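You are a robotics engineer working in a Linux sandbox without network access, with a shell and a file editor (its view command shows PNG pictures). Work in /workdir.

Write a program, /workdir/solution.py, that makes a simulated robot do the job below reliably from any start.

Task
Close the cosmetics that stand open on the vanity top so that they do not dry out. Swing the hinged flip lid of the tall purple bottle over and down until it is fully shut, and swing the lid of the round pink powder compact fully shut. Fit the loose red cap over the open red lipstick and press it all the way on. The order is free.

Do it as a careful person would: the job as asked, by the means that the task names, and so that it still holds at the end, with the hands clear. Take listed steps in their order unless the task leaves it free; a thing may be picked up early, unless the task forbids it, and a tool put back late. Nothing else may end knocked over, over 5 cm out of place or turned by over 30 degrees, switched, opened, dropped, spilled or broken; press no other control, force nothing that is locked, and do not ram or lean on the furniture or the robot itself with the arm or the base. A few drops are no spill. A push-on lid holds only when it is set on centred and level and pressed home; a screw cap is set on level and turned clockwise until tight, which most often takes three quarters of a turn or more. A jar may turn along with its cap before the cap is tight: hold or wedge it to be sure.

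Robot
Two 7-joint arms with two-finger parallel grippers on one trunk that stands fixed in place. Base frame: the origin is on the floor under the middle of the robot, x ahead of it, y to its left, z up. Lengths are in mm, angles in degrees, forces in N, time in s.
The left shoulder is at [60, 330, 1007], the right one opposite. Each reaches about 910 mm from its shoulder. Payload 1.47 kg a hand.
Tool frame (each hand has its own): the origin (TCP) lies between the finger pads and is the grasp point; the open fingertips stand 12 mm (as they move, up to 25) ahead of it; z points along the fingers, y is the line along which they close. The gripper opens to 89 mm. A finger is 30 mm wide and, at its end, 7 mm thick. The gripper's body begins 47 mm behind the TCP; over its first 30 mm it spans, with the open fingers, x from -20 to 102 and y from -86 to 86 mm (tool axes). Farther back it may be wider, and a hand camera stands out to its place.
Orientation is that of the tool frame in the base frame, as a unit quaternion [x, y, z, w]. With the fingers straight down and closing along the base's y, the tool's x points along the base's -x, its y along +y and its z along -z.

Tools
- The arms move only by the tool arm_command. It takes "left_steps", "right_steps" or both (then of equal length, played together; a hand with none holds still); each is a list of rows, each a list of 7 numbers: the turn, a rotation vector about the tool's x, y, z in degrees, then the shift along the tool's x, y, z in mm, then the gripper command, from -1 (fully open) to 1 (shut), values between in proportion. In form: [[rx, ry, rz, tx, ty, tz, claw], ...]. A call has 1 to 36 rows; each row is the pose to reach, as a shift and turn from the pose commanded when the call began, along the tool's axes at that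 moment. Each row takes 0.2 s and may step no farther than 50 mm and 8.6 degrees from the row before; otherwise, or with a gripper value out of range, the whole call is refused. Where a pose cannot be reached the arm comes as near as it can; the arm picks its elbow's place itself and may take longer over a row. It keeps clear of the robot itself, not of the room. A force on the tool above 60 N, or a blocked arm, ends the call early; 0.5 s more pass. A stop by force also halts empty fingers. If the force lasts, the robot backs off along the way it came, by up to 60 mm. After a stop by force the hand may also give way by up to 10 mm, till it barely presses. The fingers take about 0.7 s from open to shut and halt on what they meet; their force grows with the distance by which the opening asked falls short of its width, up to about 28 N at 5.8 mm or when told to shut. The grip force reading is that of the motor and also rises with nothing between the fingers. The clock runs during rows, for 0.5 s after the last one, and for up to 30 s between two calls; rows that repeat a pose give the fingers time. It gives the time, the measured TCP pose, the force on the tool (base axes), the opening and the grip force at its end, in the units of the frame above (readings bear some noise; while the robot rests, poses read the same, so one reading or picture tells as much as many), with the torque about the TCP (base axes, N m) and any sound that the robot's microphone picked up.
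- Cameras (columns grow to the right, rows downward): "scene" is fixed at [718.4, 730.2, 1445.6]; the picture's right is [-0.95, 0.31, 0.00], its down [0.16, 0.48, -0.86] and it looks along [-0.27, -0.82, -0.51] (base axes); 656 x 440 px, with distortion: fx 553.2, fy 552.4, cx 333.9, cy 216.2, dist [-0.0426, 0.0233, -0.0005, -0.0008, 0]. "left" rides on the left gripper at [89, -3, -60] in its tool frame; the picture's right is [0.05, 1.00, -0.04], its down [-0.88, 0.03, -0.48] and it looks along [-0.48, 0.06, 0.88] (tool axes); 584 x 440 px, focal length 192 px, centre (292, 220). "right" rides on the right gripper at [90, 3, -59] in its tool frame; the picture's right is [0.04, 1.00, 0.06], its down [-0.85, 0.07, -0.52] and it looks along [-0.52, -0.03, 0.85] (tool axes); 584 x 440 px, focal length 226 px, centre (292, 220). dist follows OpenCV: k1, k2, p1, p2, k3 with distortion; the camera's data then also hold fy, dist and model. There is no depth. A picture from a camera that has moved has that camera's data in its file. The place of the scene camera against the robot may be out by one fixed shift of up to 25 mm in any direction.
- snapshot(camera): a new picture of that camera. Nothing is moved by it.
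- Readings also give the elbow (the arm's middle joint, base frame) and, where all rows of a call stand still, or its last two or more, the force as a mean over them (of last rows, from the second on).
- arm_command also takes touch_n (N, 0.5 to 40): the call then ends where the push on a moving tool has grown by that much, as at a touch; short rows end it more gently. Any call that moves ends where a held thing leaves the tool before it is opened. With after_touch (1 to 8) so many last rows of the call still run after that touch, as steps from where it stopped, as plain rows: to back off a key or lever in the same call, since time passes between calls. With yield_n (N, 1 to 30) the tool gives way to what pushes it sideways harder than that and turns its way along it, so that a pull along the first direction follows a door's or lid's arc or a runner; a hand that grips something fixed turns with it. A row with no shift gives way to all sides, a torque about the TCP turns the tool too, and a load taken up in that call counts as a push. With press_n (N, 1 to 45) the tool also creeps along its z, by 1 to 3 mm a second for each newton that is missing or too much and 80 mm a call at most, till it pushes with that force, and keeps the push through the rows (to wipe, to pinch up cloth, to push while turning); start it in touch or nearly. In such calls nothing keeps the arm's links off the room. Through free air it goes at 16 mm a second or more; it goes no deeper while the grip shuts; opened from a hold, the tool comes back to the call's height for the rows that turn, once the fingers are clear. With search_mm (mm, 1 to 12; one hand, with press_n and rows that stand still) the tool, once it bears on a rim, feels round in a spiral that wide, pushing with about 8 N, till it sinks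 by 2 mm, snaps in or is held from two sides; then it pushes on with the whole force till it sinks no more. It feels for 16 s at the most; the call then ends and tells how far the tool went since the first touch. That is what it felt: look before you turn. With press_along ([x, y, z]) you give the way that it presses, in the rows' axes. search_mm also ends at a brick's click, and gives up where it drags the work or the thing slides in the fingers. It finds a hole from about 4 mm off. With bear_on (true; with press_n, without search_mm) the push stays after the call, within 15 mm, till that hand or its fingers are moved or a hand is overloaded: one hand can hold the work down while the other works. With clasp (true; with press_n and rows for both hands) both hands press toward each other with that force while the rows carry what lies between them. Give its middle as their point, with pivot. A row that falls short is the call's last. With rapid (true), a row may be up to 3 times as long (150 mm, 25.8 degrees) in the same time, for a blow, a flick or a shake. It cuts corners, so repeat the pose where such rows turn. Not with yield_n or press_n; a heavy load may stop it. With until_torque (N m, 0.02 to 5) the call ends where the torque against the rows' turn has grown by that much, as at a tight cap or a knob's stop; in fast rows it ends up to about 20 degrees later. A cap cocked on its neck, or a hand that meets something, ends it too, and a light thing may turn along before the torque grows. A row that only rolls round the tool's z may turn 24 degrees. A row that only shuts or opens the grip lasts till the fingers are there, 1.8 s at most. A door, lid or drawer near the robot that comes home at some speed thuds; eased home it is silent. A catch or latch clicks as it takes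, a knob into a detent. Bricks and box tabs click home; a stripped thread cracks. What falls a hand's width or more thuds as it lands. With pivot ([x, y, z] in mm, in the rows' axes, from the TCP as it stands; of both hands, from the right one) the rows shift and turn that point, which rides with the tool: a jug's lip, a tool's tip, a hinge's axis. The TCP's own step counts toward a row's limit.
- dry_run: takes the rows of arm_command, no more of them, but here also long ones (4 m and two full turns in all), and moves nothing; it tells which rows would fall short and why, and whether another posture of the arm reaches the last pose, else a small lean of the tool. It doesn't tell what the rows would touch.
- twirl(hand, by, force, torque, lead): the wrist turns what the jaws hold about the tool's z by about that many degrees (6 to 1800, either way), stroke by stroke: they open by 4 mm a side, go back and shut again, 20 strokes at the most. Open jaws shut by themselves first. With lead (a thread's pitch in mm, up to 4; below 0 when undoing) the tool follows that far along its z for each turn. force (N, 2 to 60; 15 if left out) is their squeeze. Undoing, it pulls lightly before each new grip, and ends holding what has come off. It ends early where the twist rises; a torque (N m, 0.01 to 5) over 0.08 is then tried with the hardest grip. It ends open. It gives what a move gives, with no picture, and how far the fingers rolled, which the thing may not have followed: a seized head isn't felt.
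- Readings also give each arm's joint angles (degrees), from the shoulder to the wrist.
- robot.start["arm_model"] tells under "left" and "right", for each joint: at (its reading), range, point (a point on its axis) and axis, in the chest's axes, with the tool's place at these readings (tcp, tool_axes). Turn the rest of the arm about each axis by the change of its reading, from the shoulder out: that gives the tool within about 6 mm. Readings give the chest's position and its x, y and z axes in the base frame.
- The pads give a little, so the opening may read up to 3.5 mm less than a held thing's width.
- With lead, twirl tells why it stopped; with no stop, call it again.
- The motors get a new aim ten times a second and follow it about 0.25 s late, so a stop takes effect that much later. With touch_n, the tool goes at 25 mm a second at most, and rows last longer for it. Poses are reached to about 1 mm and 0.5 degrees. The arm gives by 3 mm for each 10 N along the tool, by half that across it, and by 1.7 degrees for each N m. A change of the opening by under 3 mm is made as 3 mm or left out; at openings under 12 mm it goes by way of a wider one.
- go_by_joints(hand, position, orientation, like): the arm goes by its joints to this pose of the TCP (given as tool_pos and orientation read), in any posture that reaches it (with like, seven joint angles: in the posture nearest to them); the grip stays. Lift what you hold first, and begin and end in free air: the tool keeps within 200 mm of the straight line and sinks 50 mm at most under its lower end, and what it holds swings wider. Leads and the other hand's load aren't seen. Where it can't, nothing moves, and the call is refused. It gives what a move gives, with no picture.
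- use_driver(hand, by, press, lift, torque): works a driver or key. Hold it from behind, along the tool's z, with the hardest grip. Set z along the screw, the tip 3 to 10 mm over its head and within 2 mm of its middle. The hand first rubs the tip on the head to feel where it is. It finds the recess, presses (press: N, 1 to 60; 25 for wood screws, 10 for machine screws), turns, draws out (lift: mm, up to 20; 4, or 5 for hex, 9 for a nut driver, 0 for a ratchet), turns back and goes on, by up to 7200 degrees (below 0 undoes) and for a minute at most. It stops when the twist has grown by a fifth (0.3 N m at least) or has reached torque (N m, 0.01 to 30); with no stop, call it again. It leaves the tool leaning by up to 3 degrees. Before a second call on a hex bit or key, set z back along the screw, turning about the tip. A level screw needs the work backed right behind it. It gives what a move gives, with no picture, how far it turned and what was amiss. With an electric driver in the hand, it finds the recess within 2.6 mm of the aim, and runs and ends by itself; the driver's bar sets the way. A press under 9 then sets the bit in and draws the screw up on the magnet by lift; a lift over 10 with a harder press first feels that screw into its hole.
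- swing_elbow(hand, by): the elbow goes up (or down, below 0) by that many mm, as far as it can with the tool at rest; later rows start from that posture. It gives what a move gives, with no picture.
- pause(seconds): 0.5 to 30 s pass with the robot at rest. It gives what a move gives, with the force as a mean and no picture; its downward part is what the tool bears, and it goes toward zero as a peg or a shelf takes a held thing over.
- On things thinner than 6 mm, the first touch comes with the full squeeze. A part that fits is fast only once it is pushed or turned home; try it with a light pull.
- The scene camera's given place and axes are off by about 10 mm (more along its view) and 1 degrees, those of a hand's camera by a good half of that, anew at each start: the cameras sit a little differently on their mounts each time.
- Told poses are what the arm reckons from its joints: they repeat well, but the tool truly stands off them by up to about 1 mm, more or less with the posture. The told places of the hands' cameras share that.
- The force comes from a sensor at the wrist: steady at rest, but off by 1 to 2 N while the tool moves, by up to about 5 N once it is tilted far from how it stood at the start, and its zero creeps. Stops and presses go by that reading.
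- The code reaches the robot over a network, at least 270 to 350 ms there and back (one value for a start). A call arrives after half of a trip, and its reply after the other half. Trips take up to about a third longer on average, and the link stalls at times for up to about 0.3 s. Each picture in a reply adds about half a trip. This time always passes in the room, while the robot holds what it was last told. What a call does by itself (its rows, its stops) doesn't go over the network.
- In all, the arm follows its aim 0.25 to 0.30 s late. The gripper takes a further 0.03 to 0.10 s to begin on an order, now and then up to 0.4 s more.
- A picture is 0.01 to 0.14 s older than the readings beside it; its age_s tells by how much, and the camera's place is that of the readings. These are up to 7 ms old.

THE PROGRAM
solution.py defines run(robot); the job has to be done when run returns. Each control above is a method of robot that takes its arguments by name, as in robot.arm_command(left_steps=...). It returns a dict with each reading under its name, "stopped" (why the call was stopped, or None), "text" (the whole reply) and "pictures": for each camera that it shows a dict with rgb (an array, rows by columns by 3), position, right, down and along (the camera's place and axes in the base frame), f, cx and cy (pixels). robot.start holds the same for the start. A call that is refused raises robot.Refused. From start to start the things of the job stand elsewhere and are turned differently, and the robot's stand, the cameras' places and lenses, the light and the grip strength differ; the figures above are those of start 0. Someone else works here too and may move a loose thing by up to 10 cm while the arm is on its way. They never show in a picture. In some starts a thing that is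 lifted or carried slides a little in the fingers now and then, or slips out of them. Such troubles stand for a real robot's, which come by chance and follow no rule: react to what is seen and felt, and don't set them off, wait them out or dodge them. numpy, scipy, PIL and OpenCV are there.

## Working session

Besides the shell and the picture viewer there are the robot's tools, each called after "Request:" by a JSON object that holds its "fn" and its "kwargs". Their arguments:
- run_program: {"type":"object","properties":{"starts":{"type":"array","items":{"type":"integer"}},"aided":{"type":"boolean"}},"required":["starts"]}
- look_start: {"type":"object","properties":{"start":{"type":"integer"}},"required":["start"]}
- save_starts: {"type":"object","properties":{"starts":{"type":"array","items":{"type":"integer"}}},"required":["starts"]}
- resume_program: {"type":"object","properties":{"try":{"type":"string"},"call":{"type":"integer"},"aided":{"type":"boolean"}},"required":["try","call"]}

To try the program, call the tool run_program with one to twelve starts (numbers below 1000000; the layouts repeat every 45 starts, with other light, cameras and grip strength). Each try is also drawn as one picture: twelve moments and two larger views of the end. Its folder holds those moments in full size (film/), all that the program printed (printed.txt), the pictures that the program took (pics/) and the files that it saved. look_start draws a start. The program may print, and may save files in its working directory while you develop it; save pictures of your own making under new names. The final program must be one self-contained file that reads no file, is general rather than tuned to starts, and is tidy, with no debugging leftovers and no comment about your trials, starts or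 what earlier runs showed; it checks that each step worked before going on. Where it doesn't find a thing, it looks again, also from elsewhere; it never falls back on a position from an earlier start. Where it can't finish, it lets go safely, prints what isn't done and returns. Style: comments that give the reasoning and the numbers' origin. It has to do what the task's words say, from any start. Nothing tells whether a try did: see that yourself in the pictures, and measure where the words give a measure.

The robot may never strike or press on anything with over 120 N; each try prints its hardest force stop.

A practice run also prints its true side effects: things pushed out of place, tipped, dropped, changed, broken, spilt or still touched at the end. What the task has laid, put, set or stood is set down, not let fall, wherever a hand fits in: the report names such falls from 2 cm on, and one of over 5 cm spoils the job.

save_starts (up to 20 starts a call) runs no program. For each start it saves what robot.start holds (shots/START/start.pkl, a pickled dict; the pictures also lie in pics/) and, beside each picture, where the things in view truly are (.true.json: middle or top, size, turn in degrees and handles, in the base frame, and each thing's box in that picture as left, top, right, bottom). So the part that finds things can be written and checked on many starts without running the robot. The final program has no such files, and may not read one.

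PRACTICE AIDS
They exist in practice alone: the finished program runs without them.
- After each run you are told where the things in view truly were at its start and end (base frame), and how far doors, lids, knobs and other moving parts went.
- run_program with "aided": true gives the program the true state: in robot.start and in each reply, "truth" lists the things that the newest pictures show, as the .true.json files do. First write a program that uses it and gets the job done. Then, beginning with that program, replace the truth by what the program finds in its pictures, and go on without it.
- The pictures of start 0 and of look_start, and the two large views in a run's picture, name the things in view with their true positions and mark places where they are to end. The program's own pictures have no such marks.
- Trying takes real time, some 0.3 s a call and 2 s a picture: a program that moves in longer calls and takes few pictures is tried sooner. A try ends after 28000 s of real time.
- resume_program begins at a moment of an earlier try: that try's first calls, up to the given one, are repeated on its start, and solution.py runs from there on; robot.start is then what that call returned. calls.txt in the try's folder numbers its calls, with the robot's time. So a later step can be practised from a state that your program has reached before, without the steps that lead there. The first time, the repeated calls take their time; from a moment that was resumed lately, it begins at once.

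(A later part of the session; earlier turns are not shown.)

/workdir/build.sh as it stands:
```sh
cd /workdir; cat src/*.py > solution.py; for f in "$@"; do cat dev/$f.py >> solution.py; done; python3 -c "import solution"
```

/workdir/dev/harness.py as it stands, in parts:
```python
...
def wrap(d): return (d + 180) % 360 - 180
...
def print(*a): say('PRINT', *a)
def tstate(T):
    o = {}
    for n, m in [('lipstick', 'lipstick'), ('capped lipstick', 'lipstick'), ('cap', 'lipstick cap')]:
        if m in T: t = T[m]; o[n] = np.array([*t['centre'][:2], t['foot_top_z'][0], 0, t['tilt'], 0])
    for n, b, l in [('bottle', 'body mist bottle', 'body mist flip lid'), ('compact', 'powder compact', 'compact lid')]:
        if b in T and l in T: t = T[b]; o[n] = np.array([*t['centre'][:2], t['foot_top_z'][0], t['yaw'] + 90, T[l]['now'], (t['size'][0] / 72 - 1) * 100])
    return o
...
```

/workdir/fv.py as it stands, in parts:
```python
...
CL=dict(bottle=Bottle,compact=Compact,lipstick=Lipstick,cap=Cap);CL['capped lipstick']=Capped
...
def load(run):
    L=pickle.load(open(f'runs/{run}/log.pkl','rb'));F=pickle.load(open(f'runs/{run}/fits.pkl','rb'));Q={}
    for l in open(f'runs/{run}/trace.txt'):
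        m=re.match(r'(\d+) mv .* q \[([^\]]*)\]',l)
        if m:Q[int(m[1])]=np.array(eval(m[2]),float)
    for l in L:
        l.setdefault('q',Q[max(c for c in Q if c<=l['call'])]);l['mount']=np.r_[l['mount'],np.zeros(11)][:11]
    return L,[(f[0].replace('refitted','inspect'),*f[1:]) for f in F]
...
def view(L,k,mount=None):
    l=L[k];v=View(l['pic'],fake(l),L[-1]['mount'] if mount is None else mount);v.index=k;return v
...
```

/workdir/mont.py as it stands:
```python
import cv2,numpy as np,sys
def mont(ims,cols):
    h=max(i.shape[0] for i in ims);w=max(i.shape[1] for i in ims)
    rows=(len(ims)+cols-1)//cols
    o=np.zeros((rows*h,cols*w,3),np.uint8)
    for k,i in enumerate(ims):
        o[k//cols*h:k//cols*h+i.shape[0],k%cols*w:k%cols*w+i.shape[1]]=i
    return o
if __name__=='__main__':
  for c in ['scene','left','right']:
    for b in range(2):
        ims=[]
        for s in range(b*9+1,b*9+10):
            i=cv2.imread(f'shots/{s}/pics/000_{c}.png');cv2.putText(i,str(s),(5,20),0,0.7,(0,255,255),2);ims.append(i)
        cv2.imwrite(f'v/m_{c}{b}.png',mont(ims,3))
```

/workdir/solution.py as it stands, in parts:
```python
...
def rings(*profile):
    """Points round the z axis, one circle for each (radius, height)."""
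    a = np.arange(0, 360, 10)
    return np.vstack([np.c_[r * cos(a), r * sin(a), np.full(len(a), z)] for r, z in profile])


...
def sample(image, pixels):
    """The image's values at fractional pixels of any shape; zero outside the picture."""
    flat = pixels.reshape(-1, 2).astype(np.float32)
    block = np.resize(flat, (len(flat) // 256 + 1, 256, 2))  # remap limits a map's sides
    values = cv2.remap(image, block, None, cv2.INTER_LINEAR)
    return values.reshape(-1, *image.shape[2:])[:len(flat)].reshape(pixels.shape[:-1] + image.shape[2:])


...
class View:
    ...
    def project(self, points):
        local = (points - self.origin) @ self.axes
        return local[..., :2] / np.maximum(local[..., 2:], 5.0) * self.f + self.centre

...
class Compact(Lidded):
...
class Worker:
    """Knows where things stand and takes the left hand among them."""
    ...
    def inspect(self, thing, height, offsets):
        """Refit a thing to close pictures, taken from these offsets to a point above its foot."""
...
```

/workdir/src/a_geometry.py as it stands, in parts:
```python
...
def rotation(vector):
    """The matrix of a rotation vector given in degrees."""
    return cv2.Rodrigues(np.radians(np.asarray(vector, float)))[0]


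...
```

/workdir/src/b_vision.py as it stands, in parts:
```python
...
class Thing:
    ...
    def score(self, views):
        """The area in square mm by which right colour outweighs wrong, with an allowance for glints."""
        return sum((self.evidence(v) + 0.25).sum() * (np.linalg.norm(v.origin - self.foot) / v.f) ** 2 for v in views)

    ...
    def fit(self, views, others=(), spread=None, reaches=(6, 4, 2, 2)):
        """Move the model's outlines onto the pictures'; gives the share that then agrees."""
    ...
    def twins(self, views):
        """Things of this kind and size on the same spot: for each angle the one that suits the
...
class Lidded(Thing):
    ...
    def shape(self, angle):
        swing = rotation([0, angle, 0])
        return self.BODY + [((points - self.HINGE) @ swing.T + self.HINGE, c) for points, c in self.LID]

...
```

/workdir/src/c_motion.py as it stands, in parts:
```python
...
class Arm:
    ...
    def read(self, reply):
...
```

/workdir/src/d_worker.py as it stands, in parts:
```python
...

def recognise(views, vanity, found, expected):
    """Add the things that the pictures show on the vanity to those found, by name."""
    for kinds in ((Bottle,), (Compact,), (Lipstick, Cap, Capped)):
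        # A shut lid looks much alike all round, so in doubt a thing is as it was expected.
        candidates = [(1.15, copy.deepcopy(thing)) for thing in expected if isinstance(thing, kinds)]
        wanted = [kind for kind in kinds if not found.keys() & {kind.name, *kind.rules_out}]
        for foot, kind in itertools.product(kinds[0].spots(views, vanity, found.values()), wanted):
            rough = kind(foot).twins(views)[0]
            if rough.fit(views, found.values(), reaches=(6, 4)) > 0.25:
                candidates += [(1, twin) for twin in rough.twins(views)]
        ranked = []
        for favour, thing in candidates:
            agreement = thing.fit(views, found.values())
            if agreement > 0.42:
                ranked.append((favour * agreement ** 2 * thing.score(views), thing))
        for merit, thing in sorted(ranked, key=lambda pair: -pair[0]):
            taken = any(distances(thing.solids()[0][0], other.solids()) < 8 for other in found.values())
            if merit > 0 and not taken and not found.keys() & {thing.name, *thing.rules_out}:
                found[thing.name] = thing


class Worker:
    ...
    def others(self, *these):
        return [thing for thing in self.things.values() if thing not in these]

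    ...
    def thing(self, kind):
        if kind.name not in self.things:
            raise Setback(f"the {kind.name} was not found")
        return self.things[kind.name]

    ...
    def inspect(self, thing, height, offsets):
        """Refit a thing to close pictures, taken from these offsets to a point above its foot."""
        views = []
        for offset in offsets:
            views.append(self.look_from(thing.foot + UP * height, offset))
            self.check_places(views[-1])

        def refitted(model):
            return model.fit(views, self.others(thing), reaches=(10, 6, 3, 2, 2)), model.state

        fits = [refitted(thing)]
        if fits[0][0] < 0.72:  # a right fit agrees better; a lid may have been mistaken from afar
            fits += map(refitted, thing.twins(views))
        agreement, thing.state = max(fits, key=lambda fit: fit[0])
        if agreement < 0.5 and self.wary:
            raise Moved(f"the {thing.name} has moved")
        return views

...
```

```bash
cd /workdir && awk '/chose swing/{f=1} f{print} /did not catch/{n++; if(n==2) exit}' runs/026_start74/trace.txt | sed 's/ q \[[^]]*\]//;s/ mv [0-9.]*//' | cut -c1-175 | head -48; grep "fit inspect compact" runs/026_start74/trace.txt | cut -c1-170
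```

```text
  fit inspect compact [6, 7, 8] q0.67 [629.4 156.5 825.3 116.  100.2  -3.4] d [ 0.1 -1.5  1.4] err [ 0.4  0.5  0.3  0.   0.2 -0.6]
  fit inspect compact [6, 7, 8] q0.68 [629.4 156.5 825.3 116.  100.2  -3.4] d [-0.  0.  0.] err [ 0.4  0.5  0.3  0.   0.2 -0.6]
  fit inspect compact [6, 7, 8] q0.67 [629.4 156.5 825.3 116.  100.2  -3.4] d [-0. -0.  0.] err [ 0.4  0.5  0.3  0.   0.2 -0.7]
  fit inspect compact [6, 7, 8] q0.75 [629.4 156.2 825.   49.5  -8.5  -3.6] d [ 0.1 -0.3 -0.3] err [   0.4    0.2   -0.   -66.5 -108.5   -0.8]
  fit inspect compact [6, 7, 8] q0.72 [629.7 156.9 819.5 261.2  -0.6  -2.8] d [ 0.3  0.4 -5.7] err [   0.7    0.9   -5.5  145.2 -100.6   -0.1]
  fit inspect compact [13, 14, 15] q0.70 [630.2 156.1 825.1 116.7 100.1  -3.5] d [-0.2 -0.4 -0.1] err [ 0.2  0.1  0.1 -0.3  0.1 -0.7]
  fit inspect compact [13, 14, 15] q0.69 [630.2 156.1 825.1 116.7 100.1  -3.5] d [-0.  0. -0.] err [ 0.2  0.1  0.1 -0.3  0.1 -0.7]
  fit inspect compact [13, 14, 15] q0.69 [630.2 156.1 825.1 116.7 100.1  -3.5] d [ 0. -0. -0.] err [ 0.2  0.1  0.1 -0.3  0.1 -0.7]
  fit inspect compact [13, 14, 15] q0.72 [630.3 155.8 824.7  15.3 -10.3  -3.7] d [ 0.1 -0.3 -0.4] err [   0.3   -0.2   -0.3 -101.7 -110.3   -0.9]
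  fit inspect compact [13, 14, 15] q0.69 [630.6 156.4 819.6 299.5  -0.9  -3.5] d [ 0.4  0.3 -5.4] err [   0.6    0.4   -5.4 -177.5 -100.9   -0.7]
  fit inspect compact [52, 53, 54] q0.70 [630.2 155.9 824.9 116.5 100.1  -3.4] d [-0.1 -0.4  0.7] err [ 0.2 -0.1 -0.1 -0.5  0.1 -0.7]
  fit inspect compact [52, 53, 54] q0.70 [630.2 155.9 824.9 116.5 100.1  -3.4] d [-0.  0.  0.] err [ 0.2 -0.1 -0.1 -0.5  0.1 -0.7]
  fit inspect compact [52, 53, 54] q0.71 [630.3 155.9 824.9 116.7 100.3  -3.5] d [ 0. -0.  0.] err [ 0.3 -0.1 -0.1 -0.3  0.3 -0.8]
  fit inspect compact [52, 53, 54] q0.78 [630.2 155.6 824.5  52.   -7.9  -3.5] d [-0.  -0.3 -0.3] err [   0.2   -0.4   -0.5  -65.  -107.9   -0.7]
  fit inspect compact [52, 53, 54] q0.73 [630.4 156.4 819.4 241.2  -0.1  -3.1] d [ 0.2  0.4 -5.5] err [   0.4    0.4   -5.6  124.2 -100.1   -0.3]
  fit inspect compact [59, 60, 61] q0.70 [630.5 156.7 825.2 116.7 100.2  -3.5] d [-0.1 -0.   0.3] err [ 0.5  0.7  0.2 -0.3  0.1 -0.8]
  fit inspect compact [59, 60, 61] q0.71 [630.4 156.7 825.2 116.7 100.2  -3.6] d [-0. -0.  0.] err [ 0.4  0.7  0.2 -0.3  0.1 -0.8]
  fit inspect compact [59, 60, 61] q0.70 [630.5 156.7 825.2 116.7 100.2  -3.5] d [ 0. -0.  0.] err [ 0.5  0.7  0.2 -0.3  0.1 -0.8]
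  fit inspect compact [59, 60, 61] q0.78 [630.5 156.3 824.8  42.8  -9.2  -3.8] d [ 0.  -0.3 -0.4] err [   0.5    0.3   -0.2  -74.2 -109.3   -1. ]
  fit inspect compact [59, 60, 61] q0.71 [630.2 157.3 819.9 334.5  -2.9  -2.2] d [-0.2  0.7 -5.2] err [   0.2    1.3   -5.1 -142.5 -103.     0.6]
  fit inspect compact [66, 67, 68] q0.72 [629.4 156.8 824.7 116.1 100.2  -3.3] d [ 0.  -0.3  0.2] err [ 0.4  0.8 -0.3  0.1  0.1 -0.6]
```

```bash
cd /workdir; python3 fv.py 026_start74 300 3 inspect:compact:0; cat > t39.py <<'E'
from fv import *
import glob
from builtins import print
for p in sorted(sum([glob.glob(f'runs/{g}*/fits.pkl') for g in sys.argv[1:]],[])):
    run=p.split('/')[1];L,F=load(run);o=[]
    for name in('compact','bottle'):
        fs=[f for f in F if f[0]=='inspect' and f[1]==name]
        if not fs: continue
        f=fs[0];vs=[view(L,k,L[f[2][-1]]['mount']) for k in f[2]]
        ts=S.tstate(L[f[2][-1]]['truth']) if 'S' in globals() else tstate(L[f[2][-1]]['truth']);ts.pop('capped lipstick',0)
        oth=[]
        for n,st in ts.items():
            if n!=name: t=CL[n]([0,0,0]);t.state=st;oth.append(t)
        t=CL[name]([0,0,0]);t.state=f[3].copy();R=[]
        def go(m): q=m.fit(vs,oth,reaches=(10,6,3,2,2));R.append((abs(m.angle-ts[name][4])<6 and abs(wrap(m.heading-ts[name][3]))<6,q,m.score(vs)))
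        go(t)
        for m in t.twins(vs): go(m)
        best=lambda ok,key:max([key(r) for r in R if r[0]==ok] or [0])
        o.append('%s q %.2f/%.2f merit ratio %.2f'%(name[:3],best(1,lambda r:r[1]),best(0,lambda r:r[1]),best(0,lambda r:r[1]**2*r[2])/best(1,lambda r:r[1]**2*r[2]))+' score %d'%best(1,lambda r:r[2]))
    print(run,*o,flush=True)
E
export OMP_NUM_THREADS=1; (python3 t39.py 026 025 024 > /tmp/a.txt 2>&1 & python3 t39.py 017 018 > /tmp/b.txt 2>&1; wait); cat /tmp/a.txt /tmp/b.txt | sed 's/_start/ /;s/merit ratio/r/g;s/score/s/g' | head -45
```

```text
Traceback (most recent call last):
  File "/workdir/t39.py", line 16, in <module>
    go(t)
    ~~^^^
  File "/workdir/t39.py", line 15, in go
    def go(m): q=m.fit(vs,oth,reaches=(10,6,3,2,2));R.append((abs(m.angle-ts[name][4])<6 and abs(wrap(m.heading-ts[name][3]))<6,q,m.s(vs)))
                                                                                                 ^^^^
NameError: name 'wrap' is not defined
Traceback (most recent call last):
  File "/workdir/t39.py", line 16, in <module>
    go(t)
    ~~^^^
  File "/workdir/t39.py", line 15, in go
    def go(m): q=m.fit(vs,oth,reaches=(10,6,3,2,2));R.append((abs(m.angle-ts[name][4])<6 and abs(wrap(m.heading-ts[name][3]))<6,q,m.s(vs)))
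                                                                                                 ^^^^
NameError: name 'wrap' is not defined
```

View /workdir/v/log.png

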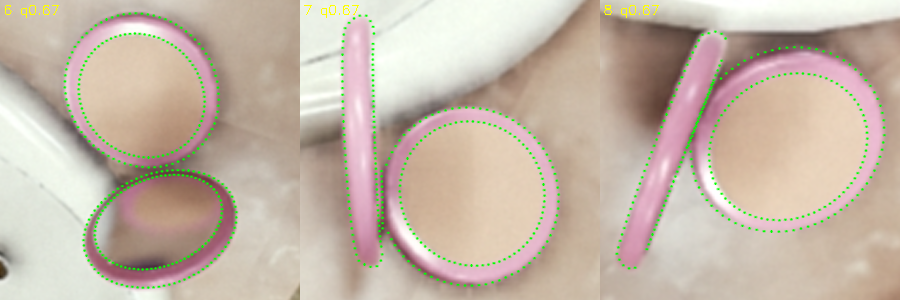

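```bash
cd /workdir && sed -i 's/^import glob$/import glob\nfrom solution import wrap,tstate/' t39.py; export OMP_NUM_THREADS=1; (python3 t39.py 026 025 024 > /tmp/a.txt 2>&1 & python3 t39.py 017 018 > /tmp/b.txt 2>&1; wait); cat /tmp/a.txt /tmp/b.txt | sed 's/_start/ /;s/merit ratio/r/g;s/ score/ s/g' | head -45
```

```text
024 101 com q 0.83/0.85 r 0.48 s 10735 bot q 0.86/0.63 r 0.43 s 48536
024 121 com q 0.81/0.81 r 0.55 s 9717 bot q 0.88/0.70 r 0.51 s 53396
024 33 com q 0.85/0.75 r 0.33 s 12933 bot q 0.87/0.62 r 0.39 s 42802
024 35 com q 0.87/0.73 r 0.35 s 11830 bot q 0.85/0.59 r 0.36 s 39359
024 37 com q 0.83/0.86 r 0.14 s 8832 bot q 0.81/0.57 r 0.36 s 52012
024 90 com q 0.89/0.74 r 0.33 s 11970 bot q 0.84/0.65 r 0.48 s 52342
024 92 com q 0.93/0.78 r 0.32 s 10661 bot q 0.80/0.53 r 0.29 s 59187
024 93 com q 0.87/0.78 r 0.35 s 16080 bot q 0.78/0.52 r 0.29 s 47819
024 95 com q 0.79/0.75 r 0.45 s 10638 bot q 0.82/0.58 r 0.45 s 56042
024 96 com q 0.93/0.83 r 0.42 s 11043 bot q 0.85/0.61 r 0.42 s 42773
024 97 com q 0.84/0.82 r 0.39 s 12714 bot q 0.86/0.63 r 0.39 s 53757
024 99 com q 0.88/0.79 r 0.22 s 11178 bot q 0.80/0.56 r 0.33 s 55986
025 108 com q 0.88/0.81 r 0.16 s 11413 bot q 0.81/0.57 r 0.39 s 56714
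025 119 com q 0.79/0.81 r 0.65 s 10098 bot q 0.88/0.63 r 0.41 s 49327
025 120 com q 0.84/0.81 r 0.50 s 10849 bot q 0.81/0.61 r 0.46 s 50734
025 94 com q 0.89/0.83 r 0.44 s 10983 bot q 0.84/0.56 r 0.37 s 57934
026 46 com q 0.87/0.87 r 0.46 s 14228 bot q 0.82/0.55 r 0.35 s 47270
026 74 com q 0.67/0.75 r 0.73 s 10060 bot q 0.88/0.69 r 0.50 s 50625
026 94 com q 0.90/0.86 r 0.47 s 10905 bot q 0.83/0.59 r 0.41 s 59369
017 1 com q 0.80/0.91 r 0.61 s 13815 bot q 0.80/0.56 r 0.39 s 54435
017 10 com q 0.82/0.79 r 0.36 s 14490 bot q 0.83/0.54 r 0.37 s 50247
017 14 com q 0.85/0.78 r 0.18 s 13951 bot q 0.83/0.68 r 0.66 s 55137
017 15 com q 0.65/0.60 r 0.38 s 13821 bot q 0.76/0.58 r 0.41 s 52262
017 20 com q 0.82/0.75 r 0.43 s 13043 bot q 0.83/0.67 r 0.54 s 50123
017 26 com q 0.80/0.81 r 0.44 s 13382 bot q 0.83/0.68 r 0.55 s 55429
017 4 com q 0.89/0.83 r 0.45 s 10950 bot q 0.81/0.58 r 0.42 s 42639
017 8 com q 0.86/0.75 r 0.34 s 14058 bot q 0.83/0.64 r 0.48 s 54743
018 16 com q 0.86/0.84 r 0.47 s 11424 bot q 0.82/0.62 r 0.48 s 51556
018 17 com q 0.87/0.83 r 0.46 s 11360 bot q 0.87/0.67 r 0.45 s 45158
018 18 com q 0.85/0.78 r 0.46 s 11271 bot q 0.80/0.56 r 0.40 s 56832
018 19 com q 0.84/0.81 r 0.48 s 10174 bot q 0.85/0.57 r 0.37 s 49029
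018 21 com q 0.89/0.83 r 0.37 s 12616 bot q 0.83/0.57 r 0.38 s 55322
018 22 com q 0.77/0.76 r 0.55 s 11062 bot q 0.90/0.65 r 0.43 s 51475
018 23 com q 0.87/0.81 r 0.41 s 12607 bot q 0.82/0.58 r 0.42 s 47889
018 24 com q 0.84/0.78 r 0.49 s 9903 bot q 0.77/0.68 r 0.63 s 55172
018 25 com q 0.83/0.83 r 0.13 s 9609 bot q 0.85/0.60 r 0.38 s 52779
018 27 com q 0.84/0.69 r 0.36 s 13477 bot q 0.84/0.58 r 0.43 s 48834
018 29 com q 0.75/0.75 r 0.60 s 9962 bot q 0.89/0.64 r 0.44 s 45684
018 30 com q 0.83/0.77 r 0.48 s 11661 bot q 0.88/0.66 r 0.46 s 54941
```

```bash
cd /workdir && cat > t40.py <<'E'
from fv import *
import glob
from solution import wrap,tstate
from builtins import print
o=[]
for p in sorted(sum([glob.glob(f'runs/{g}*/fits.pkl') for g in ('017','018','024','025','026')],[])):
    run=p.split('/')[1];L,F=load(run)
    f=[f for f in F if f[0]=='inspect' and f[1]=='compact'][0];t=Compact([0,0,0]);t.state=f[4];P=[];M=[];Rm=[]
    for k in f[2]:
        v=view(L,k,L[f[2][-1]]['mount']);pw=v.project(t.foot+rings((8,10),(16,10),(23,10)));rim=v.project(t.foot+rings((32.5,10))*t.scale)
        r,g,b=np.moveaxis(np.log(v.rgb+8),-1,0);un=v.rgb.max(-1)<248;br=un&(g>=np.percentile(g[un],70));m=r-g+.85*(b-g);m-=np.median(m[br])
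        P.append(sample(v.colours['pink'],pw).mean());M.append(sample(m,pw).mean());Rm.append(np.median(sample(m,rim)))
    o.append((np.mean(P),run[9:],np.mean(M),np.mean(Rm)))
for x in sorted(o)[::-1][:8]+sorted(o)[:2]: print('%.2f %s powder %.2f rim %.2f'%x)
print('min rim',sorted((round(float(x[3]),2),x[1]) for x in o)[:4])
E
python3 t40.py
```

```text
-0.77 33 powder 0.00 rim 0.29
-0.79 74 powder 0.05 rim 0.36
-0.87 95 powder -0.07 rim 0.17
-0.95 20 powder -0.03 rim 0.23
-0.95 92 powder -0.00 rim 0.29
-0.95 99 powder -0.03 rim 0.23
-0.96 8 powder 0.02 rim 0.29
-0.97 119 powder 0.02 rim 0.38
-1.00 101 powder -0.01 rim 0.30
-1.00 120 powder 0.01 rim 0.30
min rim [(0.17, '121'), (0.17, '95'), (0.2, '35'), (0.23, '20')]
```

```bash
cd /workdir && sed 's/,q,m.score(vs)))/,q,m.score(vs)));name=="compact" and print(m.state,round(q,2),int(R[-1][2]))/' t39.py > t39b.py && python3 t39b.py 026_start74 025_start119 018_start29
```

```text
[628.6 155.3 825.6 115.8 100.3  -4.4] 0.75 9955
[628.6 155.3 825.6 115.8 100.3  -4.4] 0.75 9954
[628.6 155.3 825.6 115.8 100.3  -4.4] 0.75 9962
[628.6 155.3 825.4  81.2  77.4  -4.2] 0.54 3812
[628.7 155.  825.1 280.4  52.9  -4.4] 0.47 2316
[628.7 155.5 821.  288.3  -0.5  -5.4] 0.72 321
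[628.5 155.1 825.2  24.7  -7.8  -4.2] 0.75 5953
018_start29 com q 0.75/0.75 merit ratio 0.60 score 9962 bot q 0.89/0.64 merit ratio 0.44 score 45684
[629.6 155.7 824.7 116.2 100.4  -3.3] 0.79 10095
[629.6 155.7 824.7 116.2 100.4  -3.3] 0.79 10098
[629.6 155.7 824.7 116.2 100.4  -3.3] 0.79 10097
[629.6 155.5 824.3 170.6  74.4  -3.4] 0.57 3352
[629.6 156.1 825.4 282.5  53.   -4. ] 0.49 1937
[629.5 155.4 824.3  40.7  -8.6  -3.2] 0.81 6193
[629.6 156.  820.1 303.8  -1.8  -3.4] 0.79 1161
025_start119 com q 0.79/0.81 merit ratio 0.65 score 10098 bot q 0.88/0.63 merit ratio 0.41 score 49327
[629.4 156.5 825.3 116.  100.2  -3.4] 0.67 10053
[629.4 156.5 825.3 116.  100.2  -3.4] 0.67 10060
[629.4 156.5 825.3 116.  100.2  -3.4] 0.67 10051
[629.7 156.3 825.3 168.5  74.1  -4.2] 0.48 4871
[629.4 156.5 825.5 279.9  52.5  -4.2] 0.44 3861
[629.4 156.2 825.   49.5  -8.5  -3.6] 0.75 5980
[629.6 156.9 819.6 261.4  -0.6  -2.9] 0.71 3384
026_start74 com q 0.67/0.75 merit ratio 0.73 score 10060 bot q 0.88/0.69 merit ratio 0.50 score 50625
```

```bash
cd /workdir && python3 - <<'E'
def sub(p,a,b):
    s=open(p).read();assert s.count(a)==1,(p,a);open(p,'w').write(s.replace(a,b))
sub('src/b_vision.py',"        swing = rotation([0, angle, 0])\n","        swing = rotation([0, max(angle, -2), 0])  # a fit may overshoot a little, but not into the body\n")
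p='src/d_worker.py'
s=open(p).read()
old=s[s.index("\n        def refitted(model):"):s.index("        if agreement < 0.5 and self.wary:")]
sub(p,old,'''
        def refitted(model, favour=1):
            agreement = model.fit(views, self.others(thing), reaches=(10, 6, 3, 2, 2))
            return favour * merit(model, views, agreement), agreement, model.state

        # Its twins compete, since a lid may have been mistaken from afar.
        fits = [refitted(thing, AS_EXPECTED), *map(refitted, thing.twins(views))]
        _, agreement, thing.state = max(fits, key=lambda fit: fit[0])
''')
sub(p,'''

def recognise(''','''AS_EXPECTED = 1.15  # a shut lid looks much alike all round, so in doubt a thing is as it was expected


def merit(thing, views, agreement):
    """Either alone can mislead: a shut lid's outline suits an open pan, and one bottle's area another's."""
    return agreement ** 2 * thing.score(views)


def recognise(''')
sub(p,'''        # A shut lid looks much alike all round, so in doubt a thing is as it was expected.
        candidates = [(1.15, copy''','''        candidates = [(AS_EXPECTED, copy''')
sub(p,"favour * agreement ** 2 * thing.score(views), thing))","favour * merit(thing, views, agreement), thing))")
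sub(p,"for merit, thing in sorted(ranked","for worth, thing in sorted(ranked")
sub(p,"if merit > 0 and not taken","if worth > 0 and not taken")
sub(p,'''"""Either alone can mislead: a shut lid's outline suits an open pan, and one bottle's area another's."""''','''"""Outline and coloured area count together: a shut lid's outline also suits the open pan."""''')
E
sh build.sh harness; export OMP_NUM_THREADS=1; (python3 t39.py 026 025 024 > /tmp/a.txt 2>&1 & python3 t39.py 017 018 > /tmp/b.txt 2>&1; wait); cat /tmp/a.txt /tmp/b.txt | awk '{if($7>a)a=$7; if($15>b)b=$15} END{print NR, "worst ratio compact",a,"bottle",b}'; head -30 bench.py; cat bench_runs.txt | tr '\n' ' ' | cut -c1-300
```

```text
39 worst ratio compact 0.41 bottle 0.66
"""bench.py [variants] : recognise+inspect on logged pictures with changed exposure; prints only the bad cases"""
import os;os.environ['OMP_NUM_THREADS']=os.environ['OPENBLAS_NUM_THREADS']='1'
from fv import *
import multiprocessing as mp
cv2.setNumThreads(1)
from t2 import frame
from t4 import toW
RUNS=open('bench_runs.txt').read().split()
VAR=dict(raw=None,hot=(245,[1,1,1]),hotter=(275,[1,1,1]),dim=(105,[1,1,1]),warm=(0,[1.07,1,.9]),cool=(0,[.92,1,1.08]),hotcool=(240,[.92,1,1.08]))
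def case(a):
    run,var=a;L,F=load(run);T=pickle.load(open(f'runs/{run}/truth0.pkl','rb'));van=Vanity(*toW(T)([-287,45,0]),np.degrees(frame(T)[1]))
    gain=1
    if VAR[var]:
        v=view(L,3);p=v.project(van.to_base(corners(range(10,250,8),range(10,230,8),[0])));g=np.percentile(sample(v.rgb,p)[sample(v.free,p)>.99][:,1],70)
        gain=(VAR[var][0]/g if VAR[var][0] else 1)*np.array(VAR[var][1])
    def views(ks):
        o=[]
        for k in ks:
            l=L[k];pic=dict(l['pic']);pic['rgb']=np.clip(pic['rgb']*gain,0,255).astype('u1');o.append(View(pic,fake(l),L[ks[-1]]['mount']))
        return o
    def err(t,k):
        e=t.state-tstate(L[k]['truth'])[t.name.replace('capped ','')];e[3]=wrap(e[3]) if isinstance(t,Lidded) and t.angle>30 else 0;return e
    bad=[];qs=[];sv=sorted({tuple(f[2]) for f in F if f[0]=='recognise'});exp={}
    full=any(f[0]=='inspect' and f[1]=='bottle' for f in F)
    for tag,ks in [('first',sv[0])]+[('last',sv[-1])]*full:
        found={};recognise(views(ks),van,found,exp.values())
        want={'bottle','compact'}|({'lipstick','cap'} if tag=='first' else {'capped lipstick'})
        if set(found)!=want: bad.append(f"{tag} MISSING {want-set(found)} EXTRA {set(found)-want or ''}")
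        for n in want&set(found):
            e=err(found[n],ks[-1])
013_start3 013_start7 013_start11 014_start26 014_start0 014_start2 014_start12 014_start9 014_start5 016_start13 016_start20 
```

```bash
cd /workdir; grep -n "merit\|AS_EXPECTED" src/d_worker.py | cut -c1-130; sed -n 30,60p bench.py | cut -c1-200
```

```text
5:AS_EXPECTED = 1.15  # a shut lid looks much alike all round, so in doubt a thing is as it was expected
8:def merit(thing, views, agreement):
16:        candidates = [(AS_EXPECTED, copy.deepcopy(thing)) for thing in expected if isinstance(thing, kinds)]
26:                ranked.append((favour * merit(thing, views, agreement), thing))
266:            return favour * merit(model, views, agreement), agreement, model.state
269:        fits = [refitted(thing, AS_EXPECTED), *map(refitted, thing.twins(views))]
            e=err(found[n],ks[-1])
            if (abs(e)>[5,5,5,8,7,7]).any(): bad.append(f"{tag} {n} err {e}")
        if tag=='first':
            exp=found
            for n,t in found.items():
                fs=[f for f in F if f[0]=='inspect' and f[1]==n]
                if fs and n in want:
                    oth=[]
                    for m,s in tstate(L[fs[0][2][-1]]['truth']).items():
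                        if m!=n: o=CL[m]([0,0,0]);o.state=s;oth.append(o)
                    vs=views(fs[0][2]);q=t.fit(vs,oth,reaches=(10,6,3,2,2));e=err(t,fs[0][2][-1]);qs.append((n,q,*(t.state-fs[0][4])[:3],e[5]))
                    if q<0.55 or (abs(t.state-fs[0][4])[:3]>(1 if isinstance(t,Lidded) else .5)).any() or (abs(e[3:])>5).any(): bad.append(f"inspect {n} q{q:.2f} d{(t.state-fs[0][4])[:3]} err {e[3:]}"
                    for v in vs:
                        for x in oth+[t]:
                            if x.is_missing(v,[y for y in oth+[t] if y is not x]): bad.append(f"false missing {x.name}")
    return run,var,bad,qs
if __name__=='__main__':
    vs=sys.argv[1:] or list(VAR);R=mp.Pool(2).map(case,[(r,v) for v in vs for r in RUNS],1);n=0
    for run,var,bad,qs in R:
        if bad and n<25: print(run[4:],var,'; '.join(bad)[:200]);n+=1
    for v in vs: print(v,sum(bool(r[2]) for r in R if r[1]==v),'bad',*[f"{n} q{np.mean(Q[:,0]):.2f}/{np.min(Q[:,0]):.2f} sz{Q[:,4].mean():.1f}" for n in CL for Q in [np.array([q[1:] for r in R if r[1]
```

```bash
cd /workdir && cat > t41.py <<'E'
import os;os.environ['OMP_NUM_THREADS']=os.environ['OPENBLAS_NUM_THREADS']='1'
from fv import *
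import glob,time,multiprocessing as mp
from solution import wrap,tstate,Worker
from builtins import print
cv2.setNumThreads(1)
def case(run):
    L,F=load(run);seen=set();out=[]
    for f in F:
        if f[0]!='inspect' or tuple(f[2]) in seen: continue
        seen.add(tuple(f[2]));name=f[1]
        w=Worker.__new__(Worker);w.wary=True;vs=[view(L,k,L[f[2][-1]]['mount']) for k in f[2]];it=iter(vs);w.look_from=lambda *a:next(it);w.check_places=lambda v:0
        ts=tstate(L[f[2][-1]]['truth']);w.things={}
        for n in (('lipstick','cap') if name[:6]=='capped' else ('capped lipstick',)): ts.pop(n)
        for n,st in ts.items(): t=CL[n]([0,0,0]);t.state=st;w.things[n]=t
        t=w.things[name];t.state=f[3].copy();t0=time.process_time();w.inspect(t,0,vs);d=t.state-f[4]
        out.append((run,name,d,time.process_time()-t0))
    return out
R=sum(mp.Pool(2).map(case,[p.split('/')[1] for g in('017','018','019','020','024','025','026') for p in glob.glob(f'runs/{g}*/fits.pkl')],1),[])
bad=[r for r in R if (abs(r[2])>[.3,.3,.3,2,2,.5]).any()]
for r in bad[:12]: print(*r[:3])
print(len(R),'inspections,',len(bad),'changed; cpu',{n:round(max(r[3] for r in R if r[1]==n),1) for n in CL})
E
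python3 t41.py; sed -i 's/^import multiprocessing as mp$/import multiprocessing as mp\nfrom solution import wrap/' bench.py; timeout 400 python3 bench.py raw hot dim cool 2>&1 | tail -12 | cut -c1-200
```

```text
017_start15 lipstick [  0.2   0.   -1.1 -14.6  -0.   -0.1]
017_start15 cap [ 0.   0.1 -1.2 -3.8  0.   0. ]
020_start20 cap [ 41.1 -12.8   0.2 180.    0.4   0. ]
020_start58 cap [ 42.5  -7.1   0.5 180.    1.4   0.1]
020_start58 lipstick [ -0.  -0.  -0. -20.  -0.  -0.]
024_start37 cap [ 40.9 -13.5   0.3 180.    0.9   0.1]
024_start90 lipstick [-0.  -0.   0.  -3.3 -0.  -0. ]
024_start96 lipstick [ 0.  -0.  -0.   5.1 -0.  -0. ]
024_start93 lipstick [-0.   0.  -0.  -2.6  0.   0. ]
025_start108 lipstick [ 0.   0.   0.   2.4 -0.  -0. ]
026_start74 cap [-0.  -0.   0.   2.9  0.  -0. ]
235 inspections, 11 changed; cpu {'bottle': 0.7, 'compact': 0.9, 'lipstick': 0.1, 'cap': 0.2, 'capped lipstick': 0.1}
start26 hot last compact err [ 0.5  1.4 -1.9  0.   7.2 -1.7]
raw 0 bad bottle q0.82/0.73 sz-0.2 compact q0.86/0.78 sz-1.2 lipstick q0.87/0.77 sz0.1 cap q1.00/1.00 sz0.1
hot 1 bad bottle q0.83/0.73 sz-0.3 compact q0.80/0.68 sz-1.2 lipstick q0.88/0.76 sz0.1 cap q1.00/0.97 sz0.1
dim 0 bad bottle q0.82/0.73 sz-0.3 compact q0.87/0.78 sz-1.2 lipstick q0.87/0.78 sz0.1 cap q1.00/1.00 sz0.1
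cool 0 bad bottle q0.82/0.73 sz-0.3 compact q0.86/0.78 sz-1.2 lipstick q0.88/0.78 sz0.1 cap q1.00/1.00 sz0.1
```

```bash
cd /workdir && cat > t42.py <<'E'
from fv import *
from solution import wrap,tstate,merit
from builtins import print
for run,name,i in(('017_start15','lipstick',0),('024_start37','cap',1),('020_start20','cap',1)):
    L,F=load(run);f=[f for f in F if f[0]=='inspect' and f[1]==name][i];vs=[view(L,k,L[f[2][-1]]['mount']) for k in f[2]]
    print(run,'before',f[3],'after',f[4],'true',tstate(L[f[2][-1]]['truth'])[name])
    t=CL[name]([0,0,0]);t.state=f[3].copy()
    def go(m): q=m.fit(vs,[],reaches=(10,6,3,2,2));print('  ',m.state,round(q,2),round(m.score(vs)))
    go(t);[go(m) for m in t.twins(vs)]
E
python3 t42.py
```

```text
017_start15 before [663.4 155.6 832.9  11.3   0.   -0.1] after [661.2 154.  827.3   5.7   0.   -0.2] true [659. 156. 828.   0.   0.   0.]
   [661.2 154.  827.3   5.7   0.   -0.2] 0.79 1900
   [661.4 154.  826.2  -8.9  -0.   -0.3] 0.85 1905
024_start37 before [596.7  -8.8 827.2 161.9  90.1  -0. ] after [596.8  -8.8 827.  161.9  90.3   0. ] true [577.  -2. 812.   0.  88.   0.]
   [596.8  -8.8 827.  161.9  90.3   0. ] 1.0 3184
   [596.8  -8.8 827.  161.9  90.2   0. ] 1.0 3186
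   [574.6  -2.8 816.8 -13.7   0.4  -0. ] 0.33 1688
020_start20 before [741.6  48.3 838.6 162.8  90.   -0. ] after [741.8  48.2 838.1 163.1  90.4   0. ] true [721.  54. 828.   0.  89.   0.]
   [741.8  48.2 838.1 163.1  90.4   0. ] 0.98 3298
   [741.8  48.2 838.  163.1  90.4   0.1] 0.98 3299
   [720.   51.8 826.   -1.7  -0.1  -0. ] 0.27 1731
```

```bash
cd /workdir && sed -i "s/(('017_start15','lipstick',0),('024_start37','cap',1),('020_start20','cap',1))/(('024_start37','cap',2),('020_start20','cap',2))/" t42.py && python3 t42.py
```

```text
024_start37 before [488.9  26.4 826.7 -18.2  90.    0. ] after [488.4  26.8 827.5 -18.3  89.5   0.1] true [510.  20. 812.   0.  88.   0.]
   [488.4  26.8 827.5 -18.3  89.5   0.1] 1.0 3975
   [529.3  13.3 827.8 161.7  90.4   0.3] 1.0 4636
   [504.1  20.8 818.4  -8.6   0.2   0.1] 0.2 1955
020_start20 before [541.3 122.9 838.9 -17.   90.    0. ] after [540.6 123.5 838.4 -17.4  89.8   0. ] true [561. 116. 828.   0.  89.   0.]
   [540.6 123.5 838.4 -17.4  89.8   0. ] 1.0 3022
   [581.7 110.6 838.5 162.7  90.2   0.1] 1.0 3601
   [552.9 116.9 827.9  -5.5   0.    0. ] 0.24 1662
```

```bash
cd /workdir && sed -i 's/(np.linalg.norm(v.origin - self.foot) \/ v.f) \*\* 2/(np.linalg.norm(v.origin - self.spot) \/ v.f) ** 2/' src/b_vision.py && grep -c "v.origin - self.spot" src/b_vision.py && sh build.sh harness
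```

```text
1
```

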